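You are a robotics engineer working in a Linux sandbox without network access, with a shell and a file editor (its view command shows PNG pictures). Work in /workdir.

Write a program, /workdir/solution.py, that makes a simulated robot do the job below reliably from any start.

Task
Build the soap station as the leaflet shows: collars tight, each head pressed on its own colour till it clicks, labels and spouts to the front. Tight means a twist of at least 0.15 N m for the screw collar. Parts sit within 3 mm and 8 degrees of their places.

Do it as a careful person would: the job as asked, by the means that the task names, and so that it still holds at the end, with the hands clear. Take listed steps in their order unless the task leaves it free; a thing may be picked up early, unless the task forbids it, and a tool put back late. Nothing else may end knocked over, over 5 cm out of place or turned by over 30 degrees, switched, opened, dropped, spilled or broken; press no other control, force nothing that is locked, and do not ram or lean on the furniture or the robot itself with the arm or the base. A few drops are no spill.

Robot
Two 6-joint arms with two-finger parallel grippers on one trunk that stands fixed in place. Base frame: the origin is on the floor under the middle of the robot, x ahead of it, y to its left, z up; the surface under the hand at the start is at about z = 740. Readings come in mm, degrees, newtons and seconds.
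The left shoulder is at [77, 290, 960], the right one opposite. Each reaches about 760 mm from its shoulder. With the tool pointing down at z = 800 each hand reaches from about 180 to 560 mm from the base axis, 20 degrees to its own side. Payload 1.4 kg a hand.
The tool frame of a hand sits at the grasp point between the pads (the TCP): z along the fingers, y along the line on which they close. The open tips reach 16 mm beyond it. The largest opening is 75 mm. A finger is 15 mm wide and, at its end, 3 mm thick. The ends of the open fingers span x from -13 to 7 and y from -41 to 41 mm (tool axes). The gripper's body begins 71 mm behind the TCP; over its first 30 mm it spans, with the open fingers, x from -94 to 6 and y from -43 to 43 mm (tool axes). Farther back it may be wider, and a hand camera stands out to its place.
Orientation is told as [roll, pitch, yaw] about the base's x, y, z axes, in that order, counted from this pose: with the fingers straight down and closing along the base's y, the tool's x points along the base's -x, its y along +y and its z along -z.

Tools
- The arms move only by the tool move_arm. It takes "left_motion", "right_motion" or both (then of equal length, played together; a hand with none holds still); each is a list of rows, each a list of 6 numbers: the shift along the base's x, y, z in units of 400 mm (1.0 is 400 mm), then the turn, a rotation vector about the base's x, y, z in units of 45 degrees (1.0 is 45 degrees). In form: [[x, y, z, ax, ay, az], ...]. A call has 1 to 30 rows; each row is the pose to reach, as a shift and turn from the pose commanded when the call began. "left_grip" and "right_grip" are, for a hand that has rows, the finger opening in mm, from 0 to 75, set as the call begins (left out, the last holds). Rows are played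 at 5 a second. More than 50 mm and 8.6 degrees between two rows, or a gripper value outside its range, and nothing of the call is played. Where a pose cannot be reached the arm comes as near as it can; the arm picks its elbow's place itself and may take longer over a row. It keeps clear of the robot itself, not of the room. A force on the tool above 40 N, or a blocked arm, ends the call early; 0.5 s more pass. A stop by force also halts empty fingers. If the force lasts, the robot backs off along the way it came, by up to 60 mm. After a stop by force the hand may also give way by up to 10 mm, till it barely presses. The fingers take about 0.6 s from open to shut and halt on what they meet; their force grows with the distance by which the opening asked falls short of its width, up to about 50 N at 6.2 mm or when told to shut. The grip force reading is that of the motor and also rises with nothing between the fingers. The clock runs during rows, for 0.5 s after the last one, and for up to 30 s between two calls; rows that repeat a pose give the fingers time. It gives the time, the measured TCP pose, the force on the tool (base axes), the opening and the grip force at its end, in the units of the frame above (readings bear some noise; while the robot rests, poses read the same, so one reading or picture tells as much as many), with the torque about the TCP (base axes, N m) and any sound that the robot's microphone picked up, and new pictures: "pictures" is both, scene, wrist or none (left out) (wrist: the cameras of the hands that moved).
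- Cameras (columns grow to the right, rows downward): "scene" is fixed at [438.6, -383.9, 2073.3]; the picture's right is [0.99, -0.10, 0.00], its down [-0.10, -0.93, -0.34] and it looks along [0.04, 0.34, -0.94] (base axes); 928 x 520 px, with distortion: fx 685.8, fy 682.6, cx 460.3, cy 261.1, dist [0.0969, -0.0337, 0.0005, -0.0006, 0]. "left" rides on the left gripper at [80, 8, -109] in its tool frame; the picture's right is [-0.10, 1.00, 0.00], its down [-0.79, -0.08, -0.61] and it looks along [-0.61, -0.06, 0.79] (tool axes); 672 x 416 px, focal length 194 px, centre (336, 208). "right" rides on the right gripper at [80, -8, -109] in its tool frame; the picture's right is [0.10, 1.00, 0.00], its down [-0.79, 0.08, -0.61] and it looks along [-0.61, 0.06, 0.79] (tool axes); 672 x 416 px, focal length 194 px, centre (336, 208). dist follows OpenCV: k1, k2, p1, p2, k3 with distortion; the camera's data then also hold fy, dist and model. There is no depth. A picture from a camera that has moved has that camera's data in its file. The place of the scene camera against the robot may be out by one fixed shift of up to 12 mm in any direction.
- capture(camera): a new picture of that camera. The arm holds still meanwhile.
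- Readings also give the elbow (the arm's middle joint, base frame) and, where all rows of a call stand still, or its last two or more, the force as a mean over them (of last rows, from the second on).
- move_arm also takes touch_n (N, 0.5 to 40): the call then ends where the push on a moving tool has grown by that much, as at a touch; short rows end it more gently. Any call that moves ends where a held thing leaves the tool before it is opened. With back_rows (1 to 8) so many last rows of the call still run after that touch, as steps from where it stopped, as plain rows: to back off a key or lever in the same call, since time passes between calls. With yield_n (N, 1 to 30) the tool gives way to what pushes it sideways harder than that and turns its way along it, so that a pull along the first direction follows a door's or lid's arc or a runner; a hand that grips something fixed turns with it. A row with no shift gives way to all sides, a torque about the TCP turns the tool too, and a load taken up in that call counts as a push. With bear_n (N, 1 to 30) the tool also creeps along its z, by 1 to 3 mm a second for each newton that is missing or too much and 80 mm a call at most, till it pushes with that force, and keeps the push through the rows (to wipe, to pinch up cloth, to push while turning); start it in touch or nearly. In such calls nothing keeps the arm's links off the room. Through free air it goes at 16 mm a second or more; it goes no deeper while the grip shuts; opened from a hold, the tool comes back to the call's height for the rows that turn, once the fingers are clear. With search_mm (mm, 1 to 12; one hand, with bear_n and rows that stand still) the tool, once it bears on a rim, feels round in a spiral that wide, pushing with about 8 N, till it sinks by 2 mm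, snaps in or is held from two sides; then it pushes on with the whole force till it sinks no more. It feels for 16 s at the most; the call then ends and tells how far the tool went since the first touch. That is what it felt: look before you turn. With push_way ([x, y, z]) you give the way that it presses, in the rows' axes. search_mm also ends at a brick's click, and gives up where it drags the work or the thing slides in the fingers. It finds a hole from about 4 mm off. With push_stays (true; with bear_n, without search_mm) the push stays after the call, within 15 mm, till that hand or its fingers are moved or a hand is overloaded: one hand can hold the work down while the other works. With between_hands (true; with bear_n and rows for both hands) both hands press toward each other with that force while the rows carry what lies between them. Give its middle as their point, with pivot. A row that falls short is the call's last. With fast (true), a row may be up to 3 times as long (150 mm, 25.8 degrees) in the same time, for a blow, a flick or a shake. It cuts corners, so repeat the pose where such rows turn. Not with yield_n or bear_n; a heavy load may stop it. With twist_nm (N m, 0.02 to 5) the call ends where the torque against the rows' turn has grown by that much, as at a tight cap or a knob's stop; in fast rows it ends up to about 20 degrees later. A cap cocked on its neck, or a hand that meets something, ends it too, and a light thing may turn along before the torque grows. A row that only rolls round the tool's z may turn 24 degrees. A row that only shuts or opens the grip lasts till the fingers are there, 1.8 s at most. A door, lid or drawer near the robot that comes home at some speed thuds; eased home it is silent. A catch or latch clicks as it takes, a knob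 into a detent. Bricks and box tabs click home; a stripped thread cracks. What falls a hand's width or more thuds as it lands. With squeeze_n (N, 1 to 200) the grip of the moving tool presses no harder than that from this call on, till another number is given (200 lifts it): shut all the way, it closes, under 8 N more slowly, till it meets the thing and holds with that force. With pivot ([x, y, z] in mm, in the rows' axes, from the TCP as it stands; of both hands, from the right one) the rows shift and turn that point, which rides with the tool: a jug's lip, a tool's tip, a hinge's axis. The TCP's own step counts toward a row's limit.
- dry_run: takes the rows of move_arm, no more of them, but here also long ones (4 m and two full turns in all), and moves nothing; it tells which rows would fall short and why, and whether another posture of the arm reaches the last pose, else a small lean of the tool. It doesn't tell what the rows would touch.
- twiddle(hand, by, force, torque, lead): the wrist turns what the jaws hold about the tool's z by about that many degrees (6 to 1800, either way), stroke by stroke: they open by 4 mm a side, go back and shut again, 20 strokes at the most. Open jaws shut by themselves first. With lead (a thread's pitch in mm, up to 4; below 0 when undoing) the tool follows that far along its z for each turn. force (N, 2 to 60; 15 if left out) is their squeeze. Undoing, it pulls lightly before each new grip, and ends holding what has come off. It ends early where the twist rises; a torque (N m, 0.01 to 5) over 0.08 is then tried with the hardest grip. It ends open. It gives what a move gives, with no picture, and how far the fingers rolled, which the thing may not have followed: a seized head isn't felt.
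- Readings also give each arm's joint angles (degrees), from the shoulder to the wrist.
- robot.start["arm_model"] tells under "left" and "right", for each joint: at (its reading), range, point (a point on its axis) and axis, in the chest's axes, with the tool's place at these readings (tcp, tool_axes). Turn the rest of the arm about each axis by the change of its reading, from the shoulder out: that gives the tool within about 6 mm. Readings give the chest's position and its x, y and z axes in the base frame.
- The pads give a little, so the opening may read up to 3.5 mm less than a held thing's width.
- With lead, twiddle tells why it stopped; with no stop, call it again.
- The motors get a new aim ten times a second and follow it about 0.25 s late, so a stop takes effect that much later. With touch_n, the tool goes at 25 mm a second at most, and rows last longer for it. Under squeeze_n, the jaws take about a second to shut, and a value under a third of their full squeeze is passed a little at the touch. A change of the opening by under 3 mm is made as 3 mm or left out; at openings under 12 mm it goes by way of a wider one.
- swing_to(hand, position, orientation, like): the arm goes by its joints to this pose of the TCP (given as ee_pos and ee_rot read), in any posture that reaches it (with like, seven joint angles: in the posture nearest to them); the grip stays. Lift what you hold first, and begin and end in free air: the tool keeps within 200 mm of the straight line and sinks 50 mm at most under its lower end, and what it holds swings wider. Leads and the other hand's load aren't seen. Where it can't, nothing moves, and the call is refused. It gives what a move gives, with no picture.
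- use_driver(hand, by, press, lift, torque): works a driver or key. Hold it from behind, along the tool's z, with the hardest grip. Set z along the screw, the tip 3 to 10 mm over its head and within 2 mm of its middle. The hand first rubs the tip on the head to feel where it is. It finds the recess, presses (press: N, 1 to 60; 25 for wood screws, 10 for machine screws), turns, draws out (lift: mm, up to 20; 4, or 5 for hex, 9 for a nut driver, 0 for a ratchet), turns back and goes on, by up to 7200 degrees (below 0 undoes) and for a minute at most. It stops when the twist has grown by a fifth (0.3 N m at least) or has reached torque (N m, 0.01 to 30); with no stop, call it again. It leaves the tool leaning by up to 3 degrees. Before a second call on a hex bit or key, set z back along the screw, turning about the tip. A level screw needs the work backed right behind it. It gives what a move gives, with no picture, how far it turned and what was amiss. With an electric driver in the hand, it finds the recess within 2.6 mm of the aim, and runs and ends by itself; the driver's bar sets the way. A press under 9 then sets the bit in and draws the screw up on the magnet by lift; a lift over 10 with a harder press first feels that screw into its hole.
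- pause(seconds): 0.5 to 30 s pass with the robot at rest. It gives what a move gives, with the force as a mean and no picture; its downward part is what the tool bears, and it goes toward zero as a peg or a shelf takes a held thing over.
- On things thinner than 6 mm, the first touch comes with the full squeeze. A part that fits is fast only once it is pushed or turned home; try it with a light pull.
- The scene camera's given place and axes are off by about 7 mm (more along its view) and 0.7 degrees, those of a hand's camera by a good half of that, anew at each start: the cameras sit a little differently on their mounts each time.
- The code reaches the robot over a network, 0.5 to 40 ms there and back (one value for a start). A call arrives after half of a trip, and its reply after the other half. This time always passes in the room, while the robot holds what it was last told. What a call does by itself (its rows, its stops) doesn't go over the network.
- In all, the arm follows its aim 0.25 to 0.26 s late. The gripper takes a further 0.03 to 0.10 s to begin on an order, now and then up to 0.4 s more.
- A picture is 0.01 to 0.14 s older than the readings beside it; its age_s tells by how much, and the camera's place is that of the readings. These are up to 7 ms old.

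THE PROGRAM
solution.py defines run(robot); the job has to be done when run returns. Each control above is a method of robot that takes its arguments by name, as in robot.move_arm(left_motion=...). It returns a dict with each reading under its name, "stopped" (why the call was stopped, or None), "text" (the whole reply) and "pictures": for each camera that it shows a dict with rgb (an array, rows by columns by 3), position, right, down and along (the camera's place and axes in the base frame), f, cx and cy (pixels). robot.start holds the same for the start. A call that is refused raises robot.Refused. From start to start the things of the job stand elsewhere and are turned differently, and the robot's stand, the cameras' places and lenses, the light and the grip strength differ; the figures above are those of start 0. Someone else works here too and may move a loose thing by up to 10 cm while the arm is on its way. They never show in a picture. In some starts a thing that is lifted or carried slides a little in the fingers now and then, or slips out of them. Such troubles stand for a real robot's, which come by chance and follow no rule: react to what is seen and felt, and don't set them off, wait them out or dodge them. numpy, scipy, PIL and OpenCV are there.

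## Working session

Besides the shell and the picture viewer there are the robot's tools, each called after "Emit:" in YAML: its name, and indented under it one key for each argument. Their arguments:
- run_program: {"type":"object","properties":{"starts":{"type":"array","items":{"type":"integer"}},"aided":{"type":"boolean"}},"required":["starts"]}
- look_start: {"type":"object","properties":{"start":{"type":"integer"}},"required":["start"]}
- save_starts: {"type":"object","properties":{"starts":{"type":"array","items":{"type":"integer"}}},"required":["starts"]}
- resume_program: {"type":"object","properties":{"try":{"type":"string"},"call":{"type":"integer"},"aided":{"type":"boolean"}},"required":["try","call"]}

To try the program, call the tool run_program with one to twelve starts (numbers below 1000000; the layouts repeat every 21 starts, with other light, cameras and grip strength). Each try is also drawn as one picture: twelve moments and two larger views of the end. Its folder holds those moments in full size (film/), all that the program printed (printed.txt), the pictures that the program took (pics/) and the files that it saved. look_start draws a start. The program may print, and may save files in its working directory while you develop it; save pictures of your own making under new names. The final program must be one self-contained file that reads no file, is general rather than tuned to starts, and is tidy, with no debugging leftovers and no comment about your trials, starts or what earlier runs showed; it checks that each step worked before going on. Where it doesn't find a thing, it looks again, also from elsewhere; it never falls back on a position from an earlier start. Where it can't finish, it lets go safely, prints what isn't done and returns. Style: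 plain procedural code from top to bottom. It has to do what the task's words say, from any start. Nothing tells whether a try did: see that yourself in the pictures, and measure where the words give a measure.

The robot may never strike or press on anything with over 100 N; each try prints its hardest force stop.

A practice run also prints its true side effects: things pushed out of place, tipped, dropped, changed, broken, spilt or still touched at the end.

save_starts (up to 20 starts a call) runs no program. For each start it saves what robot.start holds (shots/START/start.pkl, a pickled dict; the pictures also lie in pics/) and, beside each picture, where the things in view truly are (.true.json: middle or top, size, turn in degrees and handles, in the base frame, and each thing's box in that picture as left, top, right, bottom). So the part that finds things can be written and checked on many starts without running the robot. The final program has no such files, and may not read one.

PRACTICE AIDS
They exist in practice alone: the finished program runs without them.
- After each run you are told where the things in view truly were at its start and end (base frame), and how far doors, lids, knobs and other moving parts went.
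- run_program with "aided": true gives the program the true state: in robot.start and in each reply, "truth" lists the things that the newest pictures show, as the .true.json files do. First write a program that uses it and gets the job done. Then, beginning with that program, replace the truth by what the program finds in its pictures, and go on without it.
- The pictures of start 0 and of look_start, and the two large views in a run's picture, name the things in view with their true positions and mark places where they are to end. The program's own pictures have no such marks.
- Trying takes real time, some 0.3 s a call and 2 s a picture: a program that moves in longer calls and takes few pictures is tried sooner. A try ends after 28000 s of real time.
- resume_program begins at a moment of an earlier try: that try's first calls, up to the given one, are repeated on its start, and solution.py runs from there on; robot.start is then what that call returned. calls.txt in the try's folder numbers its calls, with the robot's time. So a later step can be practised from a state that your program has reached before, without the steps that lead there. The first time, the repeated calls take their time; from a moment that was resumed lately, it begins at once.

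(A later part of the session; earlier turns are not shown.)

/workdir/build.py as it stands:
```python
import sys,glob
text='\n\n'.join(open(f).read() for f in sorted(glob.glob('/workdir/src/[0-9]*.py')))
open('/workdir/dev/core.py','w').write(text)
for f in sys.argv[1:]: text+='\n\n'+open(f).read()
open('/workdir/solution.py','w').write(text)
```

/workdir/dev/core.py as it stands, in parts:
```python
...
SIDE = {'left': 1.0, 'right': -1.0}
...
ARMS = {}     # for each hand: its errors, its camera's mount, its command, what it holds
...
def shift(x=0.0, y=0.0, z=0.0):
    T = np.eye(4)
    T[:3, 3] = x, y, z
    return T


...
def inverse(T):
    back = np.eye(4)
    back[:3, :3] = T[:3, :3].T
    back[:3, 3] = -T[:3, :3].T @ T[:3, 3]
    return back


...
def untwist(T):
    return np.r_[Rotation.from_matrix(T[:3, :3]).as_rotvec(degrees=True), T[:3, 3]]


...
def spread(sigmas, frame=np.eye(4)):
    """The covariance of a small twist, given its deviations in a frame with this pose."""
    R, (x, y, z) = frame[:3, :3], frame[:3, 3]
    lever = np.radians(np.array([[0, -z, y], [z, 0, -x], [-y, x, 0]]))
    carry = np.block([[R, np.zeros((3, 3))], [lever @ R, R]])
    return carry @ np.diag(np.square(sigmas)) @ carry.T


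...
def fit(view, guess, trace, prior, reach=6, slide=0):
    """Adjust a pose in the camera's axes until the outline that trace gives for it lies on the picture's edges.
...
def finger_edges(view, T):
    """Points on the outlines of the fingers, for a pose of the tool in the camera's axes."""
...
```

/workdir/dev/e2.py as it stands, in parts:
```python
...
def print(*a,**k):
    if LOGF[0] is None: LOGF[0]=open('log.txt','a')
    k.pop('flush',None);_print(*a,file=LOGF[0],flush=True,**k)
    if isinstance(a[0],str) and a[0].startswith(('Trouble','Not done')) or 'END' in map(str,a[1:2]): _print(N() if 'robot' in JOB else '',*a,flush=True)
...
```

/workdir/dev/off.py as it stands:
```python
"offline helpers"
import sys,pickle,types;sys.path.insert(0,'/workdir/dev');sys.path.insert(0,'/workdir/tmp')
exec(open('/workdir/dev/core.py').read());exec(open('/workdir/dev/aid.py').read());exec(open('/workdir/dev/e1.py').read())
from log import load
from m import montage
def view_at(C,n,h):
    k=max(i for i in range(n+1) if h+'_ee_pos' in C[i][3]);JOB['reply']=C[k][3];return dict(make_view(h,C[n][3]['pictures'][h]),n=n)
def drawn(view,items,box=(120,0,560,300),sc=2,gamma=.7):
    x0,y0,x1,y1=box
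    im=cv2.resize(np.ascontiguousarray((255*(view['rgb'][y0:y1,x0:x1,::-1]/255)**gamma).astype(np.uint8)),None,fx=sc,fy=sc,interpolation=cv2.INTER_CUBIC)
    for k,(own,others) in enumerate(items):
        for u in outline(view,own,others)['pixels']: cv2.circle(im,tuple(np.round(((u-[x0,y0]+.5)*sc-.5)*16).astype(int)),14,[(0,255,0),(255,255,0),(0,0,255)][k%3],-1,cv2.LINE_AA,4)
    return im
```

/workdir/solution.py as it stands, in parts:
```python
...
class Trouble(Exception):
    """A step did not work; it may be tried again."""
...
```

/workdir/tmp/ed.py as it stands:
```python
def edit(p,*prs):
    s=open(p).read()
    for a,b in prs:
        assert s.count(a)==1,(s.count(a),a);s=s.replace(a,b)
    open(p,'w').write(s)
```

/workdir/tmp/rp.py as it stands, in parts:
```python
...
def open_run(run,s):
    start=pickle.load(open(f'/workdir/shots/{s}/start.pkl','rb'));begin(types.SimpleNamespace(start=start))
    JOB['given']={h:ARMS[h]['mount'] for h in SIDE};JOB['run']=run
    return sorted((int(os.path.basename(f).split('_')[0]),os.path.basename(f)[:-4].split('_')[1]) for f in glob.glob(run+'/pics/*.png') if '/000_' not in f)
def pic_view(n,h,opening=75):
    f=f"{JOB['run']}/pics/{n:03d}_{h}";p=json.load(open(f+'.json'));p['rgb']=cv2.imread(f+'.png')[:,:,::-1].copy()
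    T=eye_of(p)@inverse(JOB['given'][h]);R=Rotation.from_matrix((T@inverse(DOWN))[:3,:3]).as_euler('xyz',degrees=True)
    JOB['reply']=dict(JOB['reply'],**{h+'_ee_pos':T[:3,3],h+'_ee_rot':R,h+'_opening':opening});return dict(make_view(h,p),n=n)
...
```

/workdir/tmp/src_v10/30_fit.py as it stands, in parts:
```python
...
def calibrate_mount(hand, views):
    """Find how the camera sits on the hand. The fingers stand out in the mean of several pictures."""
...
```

View /workdir/tmp/a.png

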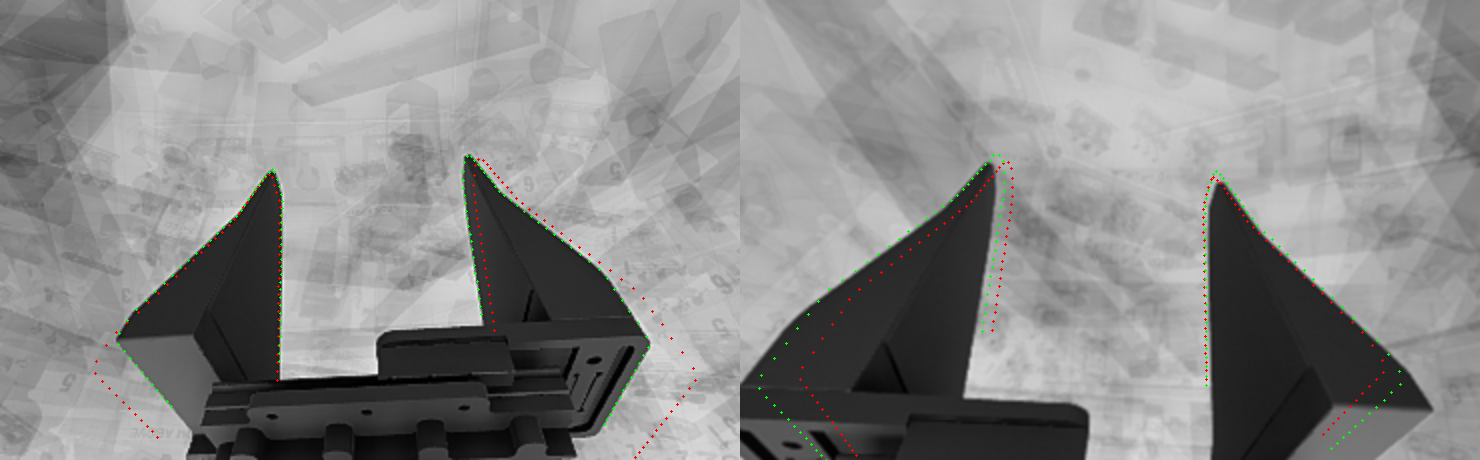

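```bash
cd /workdir && cat tmp/r257.py && grep -n "def calibrate_mount" -A75 src/30_fit.py
```

```text
exec(open('/workdir/tmp/rp.py').read())
pics=open_run('runs/062_start257',257);views=[pic_view(n,h) for n,h in pics];ims=[]
for hand in SIDE:
    vs=[v for v in views if v['hand']==hand];view=dict(vs[-1],tones=np.mean([v['tones'] for v in vs],axis=0));mount=ARMS[hand]['mount']
    r=fit(view, inverse(mount), lambda T: finger_edges(view, T), spread((0.4, 0.4, 0.4, 3, 3, 5), mount), 20)
    print(hand,len(vs),r['share'],untwist(inverse(mount)@inverse(r['pose'])))
    im=cv2.resize(np.clip(view['tones'][100:330,150:520,0]*200,0,255).astype(np.uint8),None,fx=2,fy=2);im=np.dstack([im]*3)
    for T,c in ((inverse(mount),(0,0,255)),(r['pose'],(0,255,0))):
        for u in finger_edges(view,T)['pixels']: cv2.circle(im,tuple(((u-[150,100]+.5)*2).astype(int)),1,c,-1)
    ims.append(im)
cv2.imwrite('tmp/a.png',np.hstack(ims))
234:def calibrate_mount(hand, views):
235-    """Find how the camera sits on the hand. The fingers stand out in the mean of several pictures."""
236-    view = dict(views[-1], tones=np.mean([v['tones'] for v in views], axis=0))
237-    mount = ARMS[hand]['mount']
238-    result = fit(view, inverse(mount), lambda T: finger_edges(view, T), spread((0.4, 0.4, 0.4, 3, 3, 5), mount), 20)
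239-    if result['share'] < 0.5:
240-        raise Trouble(f'the {hand} camera does not show its fingers')
241-    ARMS[hand]['mount'] = inverse(result['pose'])
242-
243-
244-ERROR_SIZES = np.array([1, 1, 1, 3, 3, 3, 0.7, 0.7, 0.7, 25, 25, 8, 0.2, 0.2, 0.2, 2, 2, 3])
245-MID_RANGE = np.array([0, 35, 75, 65, 90, 0.0])   # in this posture the fingertips are within a few mm of their reading
246-
247-
248-def calibrate_arms(sightings):
249-    """Find the arms' errors and the holder's pose from (view, fit of the holder) pairs."""
250-    start = THINGS['holder']['pose']
251-    scatter = spread((0.1, 0.1, 0.1, 0.4, 0.4, 0.4))
252-    roots = [np.linalg.cholesky(np.linalg.inv(np.linalg.inv(result['information'] + np.eye(6) * 1e-3) + scatter)).T
253-             for _, result in sightings]
254-
255-    def unpack(x):
256-        return dict(left=x[:18], right=x[18:36]), start @ twist((0, 0, x[36], x[37], x[38], 0))
257-
258-    def misfit(x):
259-        errors, holder = unpack(x)
260-        terms = [x[:36] / np.tile(ERROR_SIZES, 2), x[36:] / 100]
261-        terms += [(true_pose(hand, MID_RANGE, errors[hand]) - shoulder(hand) @ forward(hand, MID_RANGE))[:3, 3] / 3
262-                  for hand in SIDE]
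263-        for (view, result), root in zip(sightings, roots):
264-            eye = true_pose(view['hand'], view['joints'], errors[view['hand']]) @ ARMS[view['hand']]['mount']
265-            terms.append(root @ untwist(inverse(eye @ result['in_camera']) @ holder))
266-        return np.concatenate(terms)
267-
268-    first = np.r_[ARMS['left']['errors'], ARMS['right']['errors'], 0, 0, 0]
269-    errors, THINGS['holder']['pose'] = unpack(least_squares(misfit, first, loss='soft_l1', f_scale=2, ftol=1e-4).x)
270-    for hand in SIDE:
271-        set_errors(hand, errors[hand])
```

```bash
cd /workdir && cat tmp/rp.py && wc -l src/*.py
```

```text
"rebuild calibration from the pictures of a src-only run"
exec(open('/workdir/dev/off.py').read());VERBOSE[0]=False
import json,glob
def eye_of(p):
    e=shift(*p['position']);e[:3,:3]=Rotation.from_matrix(np.array([p['right'],p['down'],p['along']]).T).as_matrix();return e
def open_run(run,s):
    start=pickle.load(open(f'/workdir/shots/{s}/start.pkl','rb'));begin(types.SimpleNamespace(start=start))
    JOB['given']={h:ARMS[h]['mount'] for h in SIDE};JOB['run']=run
    return sorted((int(os.path.basename(f).split('_')[0]),os.path.basename(f)[:-4].split('_')[1]) for f in glob.glob(run+'/pics/*.png') if '/000_' not in f)
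def pic_view(n,h,opening=75):
    f=f"{JOB['run']}/pics/{n:03d}_{h}";p=json.load(open(f+'.json'));p['rgb']=cv2.imread(f+'.png')[:,:,::-1].copy()
    T=eye_of(p)@inverse(JOB['given'][h]);R=Rotation.from_matrix((T@inverse(DOWN))[:3,:3]).as_euler('xyz',degrees=True)
    JOB['reply']=dict(JOB['reply'],**{h+'_ee_pos':T[:3,3],h+'_ee_rot':R,h+'_opening':opening});return dict(make_view(h,p),n=n)
def calibrate(pics):
    global views_of
    views=[pic_view(n,h) for n,h in pics]
    for h in SIDE: calibrate_mount(h,[v for v in views if v['hand']==h][:9])
    views_of=lambda *a,**k:[];gauge(views);find_front(THINGS['holder'],views);return views
   199 src/10_poses.py
   201 src/20_shapes.py
   271 src/30_fit.py
   237 src/40_find.py
   323 src/50_motion.py
   162 src/55_survey.py
   269 src/60_plan.py
   560 src/70_job.py
  2222 total
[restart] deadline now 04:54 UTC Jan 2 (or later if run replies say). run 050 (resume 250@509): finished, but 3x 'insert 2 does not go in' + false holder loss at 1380
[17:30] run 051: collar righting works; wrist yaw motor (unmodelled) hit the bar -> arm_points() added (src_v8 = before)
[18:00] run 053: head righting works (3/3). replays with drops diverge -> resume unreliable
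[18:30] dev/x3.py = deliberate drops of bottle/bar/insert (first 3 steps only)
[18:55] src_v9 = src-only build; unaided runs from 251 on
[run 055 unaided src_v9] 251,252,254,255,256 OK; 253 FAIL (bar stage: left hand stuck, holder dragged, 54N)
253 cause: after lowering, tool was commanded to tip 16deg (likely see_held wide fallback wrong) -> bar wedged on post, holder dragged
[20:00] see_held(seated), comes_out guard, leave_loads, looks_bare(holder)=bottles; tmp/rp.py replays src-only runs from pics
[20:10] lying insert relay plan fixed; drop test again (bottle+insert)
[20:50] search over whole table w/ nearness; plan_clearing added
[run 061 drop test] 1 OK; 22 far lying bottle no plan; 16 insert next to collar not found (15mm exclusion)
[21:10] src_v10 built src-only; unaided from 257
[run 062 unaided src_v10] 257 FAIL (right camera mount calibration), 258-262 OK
```

```bash
cd /workdir && sed -n 1,232p src/30_fit.py
```

```text
# ---------------------------------------------------------------- laying shapes on pictures

# Brightness, red less green, and yellow less blue, all relative to the table top.
PAINTS = dict(table=(1, 0, 0), steel=(0.85, 0.04, -0.2), post=(0.9, 0.03, -0.13), black=(0.15, 0, -0.03),
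              purple=(0.38, 0.28, -0.18), orange=(0.58, 0.43, 0.56), teal=(0.45, -0.43, -0.33), wood=(0.6, 0.2, 0.3),
              white=(0.95, 0, -0.15), label=(1, 0, -0.1), paper=(1, 0, -0.12), hand=(0.15, 0, 0), hole=(0.1, 0, 0),
              chrome=(0.8, 0, -0.1), mirror=(0.7, 0, -0.1), bore=(0.15, 0, 0))
CHANGEABLE = ('post', 'white', 'chrome', 'mirror', 'bore')   # may look lighter or darker than their surroundings
TONE_WEIGHTS = np.array([1, 2, 2.0])


def project(view, points):
    """Pixels for points in the camera's axes."""
    return points[..., :2] / np.maximum(points[..., 2:], 1e-3) * view['f'] + view['centre']


def rays(view, pixels):
    return np.c_[(pixels - view['centre']) / view['f'], np.ones(len(pixels))]


def sample(image, pixels):
    pixels = pixels.astype(np.float32)
    return cv2.remap(image, pixels[..., 0], pixels[..., 1], cv2.INTER_LINEAR, borderMode=cv2.BORDER_REPLICATE)


def tones_of(rgb):
    """The picture in the tones of PAINTS. The table is the bright, yellowish bulk of its upper half."""
    some = rgb[2:len(rgb) // 2, 2::4].reshape(-1, 3).astype(np.float32)
    some = some[some.sum(1) >= np.median(some.sum(1))]
    yellow = (some[:, 0] + some[:, 1]) / 2 / (some[:, 2] + 1)
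    low, high = np.percentile(yellow, (40, 85))
    c = rgb / np.maximum(np.median(some[(yellow >= low) & (yellow <= high)], axis=0), 1)
    return np.dstack([c.mean(2), c[..., 0] - c[..., 1], (c[..., 0] + c[..., 1]) / 2 - c[..., 2]]).astype(np.float32)


def make_view(hand, picture):
    """A picture with the readings and the holding that go with it."""
    return dict(hand=hand, tones=tones_of(picture['rgb']), f=picture['f'],
                centre=np.array([picture['cx'], picture['cy']]) - 0.5, joints=read_joints(hand),
                opening=JOB['reply'][hand + '_opening'], held=ARMS[hand]['held'], grasp=ARMS[hand]['grasp'])


def camera(view):
    arm = ARMS[view['hand']]
    return true_pose(view['hand'], view['joints'], arm['errors']) @ arm['mount']


def hand_pieces(view):
    """The solids of the hand, each with its pose in the camera's axes."""
    T = inverse(ARMS[view['hand']]['mount'])
    return [(T, piece) for piece in PALM] + [(T @ shift(y=side * view['opening'] / 2), piece)
                                             for side in (-1, 1) for piece in FINGER_MASKS[side]]


def surroundings(view, without=()):
    """The solids of the hand and of the known things, each with its pose in the camera's axes."""
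    pieces, from_room = hand_pieces(view), inverse(camera(view))
    for name, thing in THINGS.items():
        if name in without:
            continue
        if name == view['held']:
            T = inverse(view['grasp'] @ ARMS[view['hand']]['mount'])
        elif thing['hand'] is None and thing['pose'] is not None:
            T = from_room @ thing['pose']
        else:
            continue
        pieces += [(T, piece) for piece in thing['shape']]
    return pieces


def cast(directions, pieces):
    """For each ray: the depth and the number of the first piece that it meets, or -1."""
    depth, hit = np.full(len(directions), np.inf), np.full(len(directions), -1)
    units = directions / np.linalg.norm(directions, axis=1, keepdims=True)
    for number, (T, piece) in enumerate(pieces):
        middle = moved(T, piece['middle'])
        near = np.flatnonzero(middle @ middle - (units @ middle) ** 2 < piece['radius'] ** 2)
        if len(near):
            normals = piece['planes'][:, :3] @ T[:3, :3].T
            slope = directions[near] @ normals.T + 1e-12
            at = (normals @ T[:3, 3] - piece['planes'][:, 3]) / slope
            enter, leave = np.where(slope < 0, at, 0).max(1), np.where(slope > 0, at, np.inf).min(1)
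            first = (enter < leave) & (enter > 0) & (enter < depth[near])
            for x, radius in piece['holes']:
                ends = [moved(inverse(T), directions[near] * np.minimum(t, 1e4)[:, None]) for t in (enter, leave)]
                first &= np.maximum(*(np.hypot(end[:, 0] - x, end[:, 1]) for end in ends)) > radius
            depth[near[first]], hit[near[first]] = enter[first], number
    return depth, hit


def across(view, points, tangents):
    """Pixels of points on edges, the edges' normals in the picture, and pixels per mm along them."""
    pixels = project(view, points)
    along = (project(view, points + 0.1 * tangents) - pixels) * 10
    scale = np.linalg.norm(along, axis=1) + 1e-9
    return pixels, np.c_[along[:, 1], -along[:, 0]] / scale[:, None], scale


def in_picture(view, points, border=4):
    pixels = project(view, points)
    height, width = view['tones'].shape[:2]
    return (points[..., 2] > 15) & (np.abs(pixels - (width / 2, height / 2)) < (width / 2 - border, height / 2 - border)).all(-1)


def outline(view, own, others):
    """Points on the visible outlines of the own pieces, with the paints on both sides."""
    found = []
    for number, (T, piece) in enumerate(own):
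        sight = inverse(T)[:3, 3] - piece['points']
        rim = ((sight * piece['first']).sum(1) > 0) != ((sight * piece['second']).sum(1) > 0)
        found.append(np.c_[moved(T, piece['points'][rim]), piece['tangents'][rim] @ T[:3, :3].T,
                           (piece['first'] + piece['second'])[rim] @ T[:3, :3].T, piece['lengths'][rim],
                           np.full(rim.sum(), number)])
    found = np.vstack(found)
    found = found[in_picture(view, found[:, :3])]
    points, outward, numbers = found[:, :3], found[:, 6:9], found[:, 10].astype(int)
    pixels, normals, scale = across(view, points, found[:, 3:6])
    normals *= np.sign(((project(view, points + 0.1 * outward) - pixels) * normals).sum(1))[:, None]
    pieces = own + others
    depth, hit = cast(rays(view, np.vstack([pixels + k * normals for k in (0, -0.7, 0.7, 2)])), pieces)
    paints = np.array([piece['paint'] for _, piece in pieces] + ['table'])
    _, inner, outer, beyond = paints[hit.reshape(4, -1)]
    clear = ((depth[:len(points)] > points[:, 2] - 0.5) & (inner == paints[numbers]) & (outer != inner)
             & (beyond == outer) & (outer != 'hand'))
    edges = dict(points=points, pixels=pixels, normals=normals, inner=inner, outer=outer,
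                 weights=np.minimum(found[:, 9] * scale / 3, 1))
    return {key: value[clear] for key, value in edges.items()}


def steps(edges, change):
    """How well changes of tone, several for each edge point, match the paints there; 1 is a fair match."""
    due = np.array([np.subtract(PAINTS[b], PAINTS[a]) for a, b in zip(edges['inner'], edges['outer'])]) * TONE_WEIGHTS
    size = np.linalg.norm(due, axis=1, keepdims=True) + 1e-6
    signed = np.einsum('nsc,nc->ns', change, due / size * TONE_WEIGHTS) / (0.22 * size + 0.03)
    either = np.isin(edges['inner'], CHANGEABLE) & ~np.isin(edges['outer'], ('black', 'hole'))
    return np.where(either[:, None], np.linalg.norm(change * (1, 1.5, 1.5), axis=2) / 0.11, signed)


def crossings(view, edges, reach):
    """Where along each edge point's normal the picture has a matching edge, and how clearly."""
    offsets = np.arange(-reach - 1.5, reach + 1.6, 0.5)
    normals = edges['normals']
    line = edges['pixels'][:, None] + offsets[None, :, None] * normals[:, None]
    beside = np.c_[-normals[:, 1], normals[:, 0]][:, None]
    tones = sum(sample(view['tones'], line + k * beside) for k in (-1, 0, 1)) / 3
    match = steps(edges, tones[:, 4:] - tones[:, :-4])
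    before, here, after = match[:, :-2], match[:, 1:-1], match[:, 2:]
    peak = (here > before) & (here >= after) & (here > 0)
    at = offsets[3:-3] + np.where(peak, 0.25 * (after - before) / np.where(peak, 2 * here - before - after, 1), 0)
    return at, np.where(peak, 1 - 1 / (1 + np.abs(here) ** 3), 0)


def best_slide(view, edges, reach):
    """The shift of the whole outline, in pixels, at which it matches the picture best."""
    smooth = cv2.GaussianBlur(view['tones'], (0, 0), 1.0)
    slides = np.mgrid[-reach:reach + 0.1:1.5, -reach:reach + 0.1:1.5].reshape(2, -1).T
    outer, inner = (sample(smooth, (edges['pixels'] + k * edges['normals'])[:, None] + slides) for k in (1.5, -1.5))
    return slides[(edges['weights'] @ np.clip(steps(edges, outer - inner), -0.5, 2)).argmax()]


def fit(view, guess, trace, prior, reach=6, slide=0):
    """Adjust a pose in the camera's axes until the outline that trace gives for it lies on the picture's edges.

    Gives the pose, the information on it, the doubt that is left, the share of the outline that was
    found, and its length. A seventh unknown takes up how much blur and sharpening widen the outline.
    """
    T, stiffness, change = guess, np.linalg.inv(block_diag(prior, 0.25 ** 2)), np.zeros(7)
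    stages = [(reach, (reach / 1.5, reach / 2, reach / 3, reach / 4)), (4, (2, 1.5, 1.2, 1)), (2, (1, 0.8, 0.7, 0.6))]
    for span, widths in ([(slide, ())] if slide else []) + stages:
        edges = trace(T)
        weights, normals = edges['weights'], edges['normals']
        if weights.sum() < 5:
            return dict(pose=guess, information=np.zeros((6, 6)), doubt=prior, share=0.0, length=0.0)
        local = moved(inverse(T), edges['points'])
        slopes = np.stack([((project(view, moved(T @ twist(d), local)) - edges['pixels']) * normals).sum(1) * 100
                           for d in np.eye(6) * 0.01] + [np.ones(len(local))], 1)
        pull, change[:6] = stiffness[:, :6] @ untwist(inverse(guess) @ T), 0
        if widths:
            at, clearness = crossings(view, edges, span)
        else:
            weighted = slopes.T * weights / 4
            change = np.linalg.solve(weighted @ slopes + stiffness, weighted @ normals @ best_slide(view, edges, span) - pull)
        for width in np.repeat(widths, 2):
            votes = clearness * np.exp(-0.5 * ((at - (slopes @ change)[:, None]) / width) ** 2)
            total = votes.sum(1)
            weighted = slopes.T * (weights * total / (total + 0.1)) / (2 * width ** 2)
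            change = np.linalg.solve(weighted @ slopes + stiffness, weighted @ ((votes * at).sum(1) / (total + 1e-9)) - pull)
        T = T @ twist(change[:6])
    doubt = np.linalg.inv(weighted @ slopes + stiffness)[:6, :6]
    return dict(pose=T, information=np.linalg.inv(doubt) - stiffness[:6, :6], doubt=doubt, length=float(weights.sum()),
                share=float(weights @ np.minimum(total, 1) / weights.sum()))


def fit_things(view, members, guess, doubt, slide=0, sway=(0.15, 0.4)):
    """Fit a rigid group of (thing, pose in the group) in the room; sway is the doubt about the camera's pose."""
    eye = camera(view)
    guess = inverse(eye) @ guess
    others = surroundings(view, [thing['name'] for thing, _ in members])

    def trace(T):
        return outline(view, [(T @ place, piece) for thing, place in members for piece in thing['shape']], others)

    prior = doubt + spread(np.repeat(sway, 3), inverse(guess))
    result = fit(view, guess, trace, prior, slide=slide)
    if members[0][0]['kind'] == 'head' and 0 < result['share'] < 0.65:   # a spout is too narrow to draw the fit to itself
        turned = [fit(view, result['pose'] @ turn('z', yaw), trace, prior) for yaw in range(-36, 37, 8)]
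        best = max(turned, key=lambda other: other['share'] * other['length'])
        result = best if best['share'] > result['share'] + 0.1 else result
    return dict(result, in_camera=result['pose'], pose=eye @ result['pose'])


def fit_thing(view, thing, doubt, guess=None, **options):
    return fit_things(view, [(thing, np.eye(4))], thing['pose'] if guess is None else guess, doubt, **options)


# ---------------------------------------------------------------- calibration

def finger_edges(view, T):
    """Points on the outlines of the fingers, for a pose of the tool in the camera's axes."""
    s, points, tangents = SIDE[view['hand']], [], []
    for side, chain in FINGER_OUTLINES.items():
        chain = (np.array(chain) + (0, side * view['opening'] / 2, 0)) * (1, s, 1)
        for a, b in zip(chain, chain[1:]):
            length = np.linalg.norm(b - a)
            count = max(1, int(length / 3))
            points += [a + (b - a) * (i + 0.5) / count for i in range(count)]
            tangents += [(b - a) / length * s] * count
    points = moved(T, points)
    pixels, normals, _ = across(view, points, np.array(tangents) @ T[:3, :3].T)
    return dict(points=points, pixels=pixels, normals=normals, weights=np.ones(len(points)),
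                inner=np.full(len(points), 'hand'), outer=np.full(len(points), 'table'))
```

```bash
cd /workdir && cat src/55_survey.py
```

```text
# ---------------------------------------------------------------- looking round

# Where each hand takes its first pictures: azimuth, distance, height, yaw and lean.
SURVEY = ((-35, 300, 970, 0, 10), (-25, 380, 980, 0, 40), (-30, 380, 950, 40, 0), (-35, 410, 950, -50, 8),
          (0, 330, 960, -70, 15), (25, 380, 970, -90, 10), (10, 360, 990, 0, 35), (-10, 380, 970, 95, 10), PARKING)


def views_from(places):
    """A view from each of these (hand, tool pose) that there is a way to."""
    for hand, T in places:
        try:
            travel(hand, T, 75)
        except Trouble:
            continue
        yield look(hand)


def survey_views():
    return list(views_from((hand, post(hand, *place)) for hand in SIDE for place in SURVEY))


def vantages(point, hands):
    """(hand, tool pose, camera's place) for the views that can be had of a point."""
    options = []
    for hand, yaw, lean, aside in itertools.product(hands, range(0, 360, 20), (0, -20, 20, 40, 55), (0, -150, 150)):
        T = aim(point, yaw, lean) @ shift(-20, aside, -170 + abs(aside) / 2)
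        T = raised(T, max(0, TABLE + 165 - T[2, 3]))
        if leeway(hand, T) > 8 and clearance(arm_points(hand, T, hand_points(hand, 75))) > 25:
            options.append((hand, T, (T @ ARMS[hand]['mount'])[:3, 3]))
    return options


def views_of(point, hands=tuple(SIDE), count=5, side=None, steep=False):
    """New views of a point, each from as far as can be from those before. They may be asked from a side or from above."""
    options, eyes = vantages(point, hands), []
    if steep:
        options = [item for item in options if slant(item[1] @ DOWN) < 30] or options
    if side is not None:
        options = [item for item in options if (item[2] - point) @ side > 0.45 * math.dist(item[2], point) + 20]
    for _ in range(min(count, len(options))):
        hand, T, eye = options.pop(int(np.argmax([
            min((math.dist(eye, other) for other in eyes), default=0) - apart(T, tool(hand)) / 4 for hand, T, eye in options])))
        eyes.append(eye)
        yield from views_from([(hand, T)])


def good_fits(views, guesses, **options):
    """(view, fit of the holder) for those of one hand's views in which the holder fits well."""
    fits = [(view, fit_thing(view, THINGS['holder'], on_table(guess, 3, 1), guess, **options))
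            for view, guess in zip(views, guesses)]
    usual = np.percentile([result['share'] for _, result in fits], 80)
    return [(view, result) for view, result in fits if result['share'] > max(0.3, 0.72 * usual) and result['length'] > 40]


def gauge(views):
    """Find the holder, and by it the errors of both arms. Tells whether that worked."""
    def own(hand):
        return [view for view in views if view['hand'] == hand]

    def sightings(hand):
        return good_fits(own(hand), itertools.repeat(holder['pose']), slide=9, sway=(1, 4))

    holder = add_thing('holder', 'holder')
    seen = {hand: [(candidates(holder, [view], shift(), 1, reach=450) or [(0, shift())])[0] for view in own(hand)]
            for hand in SIDE}
    best, first = max(seen['left'] + seen['right'], key=lambda item: item[0])[1], []
    for hand in SIDE:
        guesses = [turned_like(pose, best) if apart(pose, best) < 70 else best for _, pose in seen[hand]]
        first.append(good_fits(own(hand), guesses, slide=18, sway=(3, 10)))
    if min(map(len, first)) < 2:
        return False
    holder['pose'] = best
    calibrate_arms(first[0] + first[1])
    find_leaflet(views)
    for hand in SIDE:
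        views.extend(views_of(raised(holder['pose'], 40)[:3, 3], [hand], 8 - len(sightings(hand))))
    calibrate_arms(sightings('left') + sightings('right'))
    set_pose(holder, holder['pose'])
    return True


def find_leaflet(views):
    """The leaflet is only something to keep clear of."""
    THINGS.pop('leaflet', None)
    leaflet = add_thing('leaflet', 'leaflet')
    for score, pose in candidates(leaflet, views, shift(), 1):
        if score > 0.45:
            set_pose(leaflet, pose)
    if leaflet['pose'] is None:
        del THINGS['leaflet']


def make_sure_of_front(thing, views):
    """Tell the front from these views and, while it is in doubt, from views of the two likeliest sides."""
    find_front(thing, views)
    sides = [-(thing['pose'] @ turn('z', k * SYMMETRY[thing['kind']]))[:3, 1] for k in np.argsort(-thing['votes'])[:2]]
    middle = moved(thing['pose'], (0, 0, 45))
    more = itertools.chain(*(views_of(middle, count=2, side=side) for side in sides))
    while front_in_doubt(thing) and (view := next(more, None)):
        find_front(thing, [view])
    if thing['kind'] == 'holder' and front_in_doubt(thing):
        raise Stuck("the front of the holder can't be told")


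def search(thing, views):
    """Look for a thing, in these views and in more, round where it last was and then all over the table."""
    if thing['last'] is not None:
        views += views_of((*thing['last'][:2, 3], TABLE + 20), count=4, steep=True)
    if not find(thing, views, 9):
        for place in ((750, 300), (750, -100), (500, -500), (250, -200), (250, 200), (500, 550)):
            views += views_of((*place, TABLE), count=2, steep=True)
        if not find(thing, views, 9):
            raise Stuck(f"the {thing['name']} is nowhere to be seen")
    if thing['kind'] in ('holder', 'bottle'):
        make_sure_of_front(thing, views)


def on_the_table():
    """The things of the job that are neither held nor set on another one."""
    return [thing for thing in THINGS.values()
            if thing['kind'] in ('holder', 'block', *RESTS) and thing['base'] is None and thing['hand'] is None]


def look_round():
    """Make sure that everything on the table is where it is taken to be, and look for what is not."""
    views = survey_views()
    for thing in on_the_table():
        best = [] if thing['pose'] is None else clearest(views, thing, thing['pose'], 2)
        if best and all(is_gone(view, thing) for view in best):
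            set_pose(thing, None)
    for thing in on_the_table():
        if thing['pose'] is None:
            search(thing, list(views))


def survey():
    """Find everything that the job needs."""
    views = survey_views()
    for hand in SIDE:
        calibrate_mount(hand, [view for view in views if view['hand'] == hand])
    if not gauge(views):
        for place in ((350, 200), (350, -200), (550, 0)):
            for hand in SIDE:
                views += views_of((*place, TABLE), [hand], 2)
        if not gauge(views):
            raise Stuck('the holder is nowhere to be seen')
    find_leaflet(views)
    block = add_thing('block', 'block')
    for number in (1, 2, 3):
        set_seat(add_thing(f'insert {number}', 'insert'), block, shift(60 * (number - 2), 0, 100.5))
    loose = ([block, add_thing('bar', 'bar')]
             + [add_thing(f'{colour} {kind}', kind, None, colour) for kind in ('bottle', 'head') for colour in COLOURS]
             + [add_thing(f'collar {number}', 'collar') for number in (1, 2, 3)])
    for thing in loose:
        find(thing, views)
    for thing in [THINGS['holder']] + loose:
        if thing['pose'] is None:
            search(thing, survey_views())
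        elif thing['kind'] in ('holder', 'bottle'):
            make_sure_of_front(thing, views)
    JOB['places'] = [thing['pose'][:2, 3] for thing in loose] + [
        (THINGS['holder']['pose'][:2, 3] + JOB['robot'].start[hand + '_ee_pos'][:2]) / 2 for hand in SIDE]
```

```bash
cd /workdir && cat > tmp/r257b.py <<'EOF'
exec(open('/workdir/tmp/rp.py').read())
import sys
for run,s in (('runs/062_start257',257),('runs/062_start262',262),('runs/055_start251',251),('runs/055_start253',253),('runs/055_start254',254),('runs/055_start256',256)):
    pics=open_run(run,s)[:18];views=[pic_view(n,h) for n,h in pics]
    for hand in SIDE:
        vs=[v for v in views if v['hand']==hand];view=dict(vs[-1],tones=np.mean([v['tones'] for v in vs],axis=0));mount=ARMS[hand]['mount']
        out=[]
        for z in (-24,-16,-8,0,8,16,24):
            m=mount@shift(z=z)
            r=fit(view, inverse(m), lambda T: finger_edges(view, T), spread((0.4, 0.4, 0.4, 3, 3, 5), m), 20)
            out.append((round(r['share'],2),np.round(untwist(inverse(mount)@inverse(r['pose'])),1)))
        print(s,hand,len(vs),[o[0] for o in out],'best',max(out,key=lambda o:o[0])[1],'z0',out[3][1])
EOF
python tmp/r257b.py
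```

```text
257 left 9 [0.92, 0.92, 0.92, 0.92, 0.75, 0.17, 0.14] best [ -0.1   0.1  -0.1   1.2   2.7 -10.3] z0 [ -0.1   0.1  -0.1   1.3   2.7 -10.3]
257 right 9 [0.21, 0.74, 0.38, 0.24, 0.65, 0.87, 0.87] best [ 0.5  0.3 -0.1  1.3 -1.3 14.8] z0 [-0.5 -0.6 -0.3  2.7  0.1  7.5]
262 left 9 [0.73, 0.87, 0.87, 0.88, 0.87, 0.87, 0.72] best [-0.2 -0.3 -0.3  2.3  1.4  2.6] z0 [-0.2 -0.3 -0.3  2.3  1.4  2.6]
262 right 9 [0.22, 0.89, 0.89, 0.89, 0.89, 0.73, 0.71] best [-0.2 -0.  -0.   1.5  5.3  1.3] z0 [-0.2 -0.  -0.   1.5  5.3  1.3]
251 left 9 [0.71, 0.84, 0.85, 0.85, 0.85, 0.72, 0.7] best [-0.4  0.1  0.3 -0.8  0.   0.9] z0 [-0.4  0.1  0.3 -0.8 -0.   0.9]
251 right 9 [0.74, 0.91, 0.91, 0.91, 0.91, 0.75, 0.74] best [-0.1  0.  -0.2  1.5 -1.9 -2.8] z0 [-0.1  0.  -0.2  1.5 -1.9 -2.8]
253 left 9 [0.25, 0.76, 0.92, 0.92, 0.92, 0.78, 0.75] best [-0.  -0.4 -0.2 -0.7  3.7  3.9] z0 [-0.  -0.4 -0.2 -0.7  3.7  4. ]
253 right 9 [0.3, 0.3, 0.73, 0.89, 0.89, 0.89, 0.73] best [ 0.3 -0.1 -0.6  2.6  2.8  7.5] z0 [ 0.3 -0.1 -0.6  2.6  2.8  7.5]
254 left 9 [0.71, 0.87, 0.87, 0.87, 0.88, 0.72, 0.17] best [-0.1 -0.  -0.2  2.8 -1.  -7.4] z0 [-0.1 -0.  -0.2  2.8 -1.  -7.4]
254 right 9 [0.73, 0.86, 0.86, 0.86, 0.86, 0.72, 0.71] best [ 0.1  0.  -0.1  0.8 -3.8 -5.4] z0 [ 0.1  0.  -0.1  0.8 -3.8 -5.4]
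256 left 9 [0.21, 0.76, 0.93, 0.93, 0.93, 0.91, 0.21] best [ 0.1 -0.1  0.  -1.1  4.   1.9] z0 [ 0.1 -0.1  0.  -1.1  4.   1.9]
256 right 9 [0.64, 0.5, 0.86, 0.86, 0.86, 0.86, 0.72] best [-0.2  0.  -0.3 -1.1  0.5  6.9] z0 [-0.2  0.  -0.3 -1.1  0.5  6.9]
```

```bash
cd /workdir && cat > tmp/e.py <<'EOF'
exec(open('tmp/ed.py').read())
edit('src/30_fit.py',('''    mount = ARMS[hand]['mount']
    result = fit(view, inverse(mount), lambda T: finger_edges(view, T), spread((0.4, 0.4, 0.4, 3, 3, 5), mount), 20)
''','''    mounts = [ARMS[hand]['mount'] @ shift(*offset) for offset in itertools.product((0, -5, 5), (0, -5, 5), range(-24, 25, 8))]
    result = max((fit(view, inverse(mount), lambda T: finger_edges(view, T), spread((0.4, 0.4, 0.4, 3, 3, 5), mount), 20)
                  for mount in mounts), key=lambda other: other['share'])
'''))
EOF
python tmp/e.py && python build.py && cat > tmp/r257c.py <<'EOF'
exec(open('/workdir/tmp/rp.py').read())
import sys,time
for run,s in (('runs/062_start257',257),('runs/062_start262',262),('runs/055_start251',251),('runs/055_start253',253),('runs/055_start254',254),('runs/055_start256',256)):
    pics=open_run(run,s)[:18];views=[pic_view(n,h) for n,h in pics]
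    for hand in SIDE:
        vs=[v for v in views if v['hand']==hand];mount=ARMS[hand]['mount'];t=time.time()
        calibrate_mount(hand,vs)
        print(s,hand,np.round(untwist(inverse(mount)@ARMS[hand]['mount']),2),round(time.time()-t,1))
EOF
python tmp/r257c.py
```

```text
257 left [ -0.1   0.2  -0.1   1.1   2.8 -10.4] 0.3
257 right [ 0.5  0.4 -0.1  1.1 -1.3 14.8] 0.3
262 left [-0.2 -0.5 -0.2  2.6  1.3  2.6] 0.3
262 right [-0.2 -0.1 -0.   1.7  5.3  1.3] 0.3
251 left [-0.4  0.1  0.3 -0.8 -0.1  0.9] 0.3
251 right [-0.2  0.  -0.1  1.6 -2.  -2.7] 0.3
253 left [ 0.  -0.5 -0.2 -0.4  3.8  4. ] 0.3
253 right [ 0.4 -0.1 -0.6  2.6  2.9  7.4] 0.3
254 left [-0.1 -0.  -0.2  2.8 -1.  -7.4] 0.3
254 right [ 0.1  0.1 -0.2  0.5 -3.9 -5.4] 0.3
256 left [ 0.1 -0.1  0.  -1.1  4.1  1.9] 0.3
256 right [-0.2  0.1 -0.4 -1.3  0.4  7. ] 0.3
```

```bash
cd /workdir && cat > tmp/e.py <<'EOF'
exec(open('tmp/ed.py').read())
edit('src/30_fit.py',('''    mounts = [ARMS[hand]['mount'] @ shift(*offset) for offset in itertools.product((0, -5, 5), (0, -5, 5), range(-24, 25, 8))]
    result = max((fit(view, inverse(mount), lambda T: finger_edges(view, T), spread((0.4, 0.4, 0.4, 3, 3, 5), mount), 20)
                  for mount in mounts), key=lambda other: other['share'])
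    if result['share'] < 0.5:
        raise Trouble(f'the {hand} camera does not show its fingers')
    ARMS[hand]['mount'] = inverse(result['pose'])
''','''    offsets = sorted(itertools.product((-6, 0, 6), (-6, 0, 6), range(-32, 33, 8)), key=np.linalg.norm)
    fits = [fit(view, inverse(mount), lambda T: finger_edges(view, T), spread((0.4, 0.4, 0.4, 3, 3, 5), mount), 20)
            for mount in (ARMS[hand]['mount'] @ shift(*offset) for offset in offsets)]
    best = max(result['share'] for result in fits)
    if best < 0.5:
        raise Trouble(f'the {hand} camera does not show its fingers')
    ARMS[hand]['mount'] = inverse(next(result['pose'] for result in fits if result['share'] > best - 0.03))
'''))
EOF
python tmp/e.py && python build.py && python tmp/r257c.py && rm -rf tmp/src_v11 && cp -r src tmp/src_v11; ls tmp/resume.json; grep -c "" solution.py; grep -n "truth\|open(" solution.py | head
```

```text
257 left [ -0.1   0.1  -0.1   1.3   2.7 -10.3] 0.4
257 right [ 0.5  0.3 -0.1  1.2 -1.4 14.8] 0.4
262 left [-0.2 -0.3 -0.3  2.3  1.4  2.5] 0.4
262 right [-0.2 -0.  -0.   1.5  5.3  1.3] 0.4
251 left [-0.4  0.1  0.3 -0.8 -0.   0.9] 0.4
251 right [-0.1  0.  -0.2  1.5 -1.9 -2.8] 0.4
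253 left [-0.  -0.4 -0.2 -0.7  3.7  4. ] 0.4
253 right [ 0.3 -0.1 -0.6  2.6  2.9  7.5] 0.4
254 left [-0.1 -0.  -0.2  2.8 -1.  -7.4] 0.4
254 right [ 0.1  0.  -0.1  0.8 -3.8 -5.4] 0.4
256 left [ 0.1 -0.1  0.  -1.1  4.   1.9] 0.4
256 right [-0.2  0.  -0.3 -1.1  0.5  6.9] 0.4
2238
181:    """How well a pose is within the arm's range, as read and in truth: the least margin, in mm or degrees."""ls: cannot access 'tmp/resume.json': No such file or directory
```

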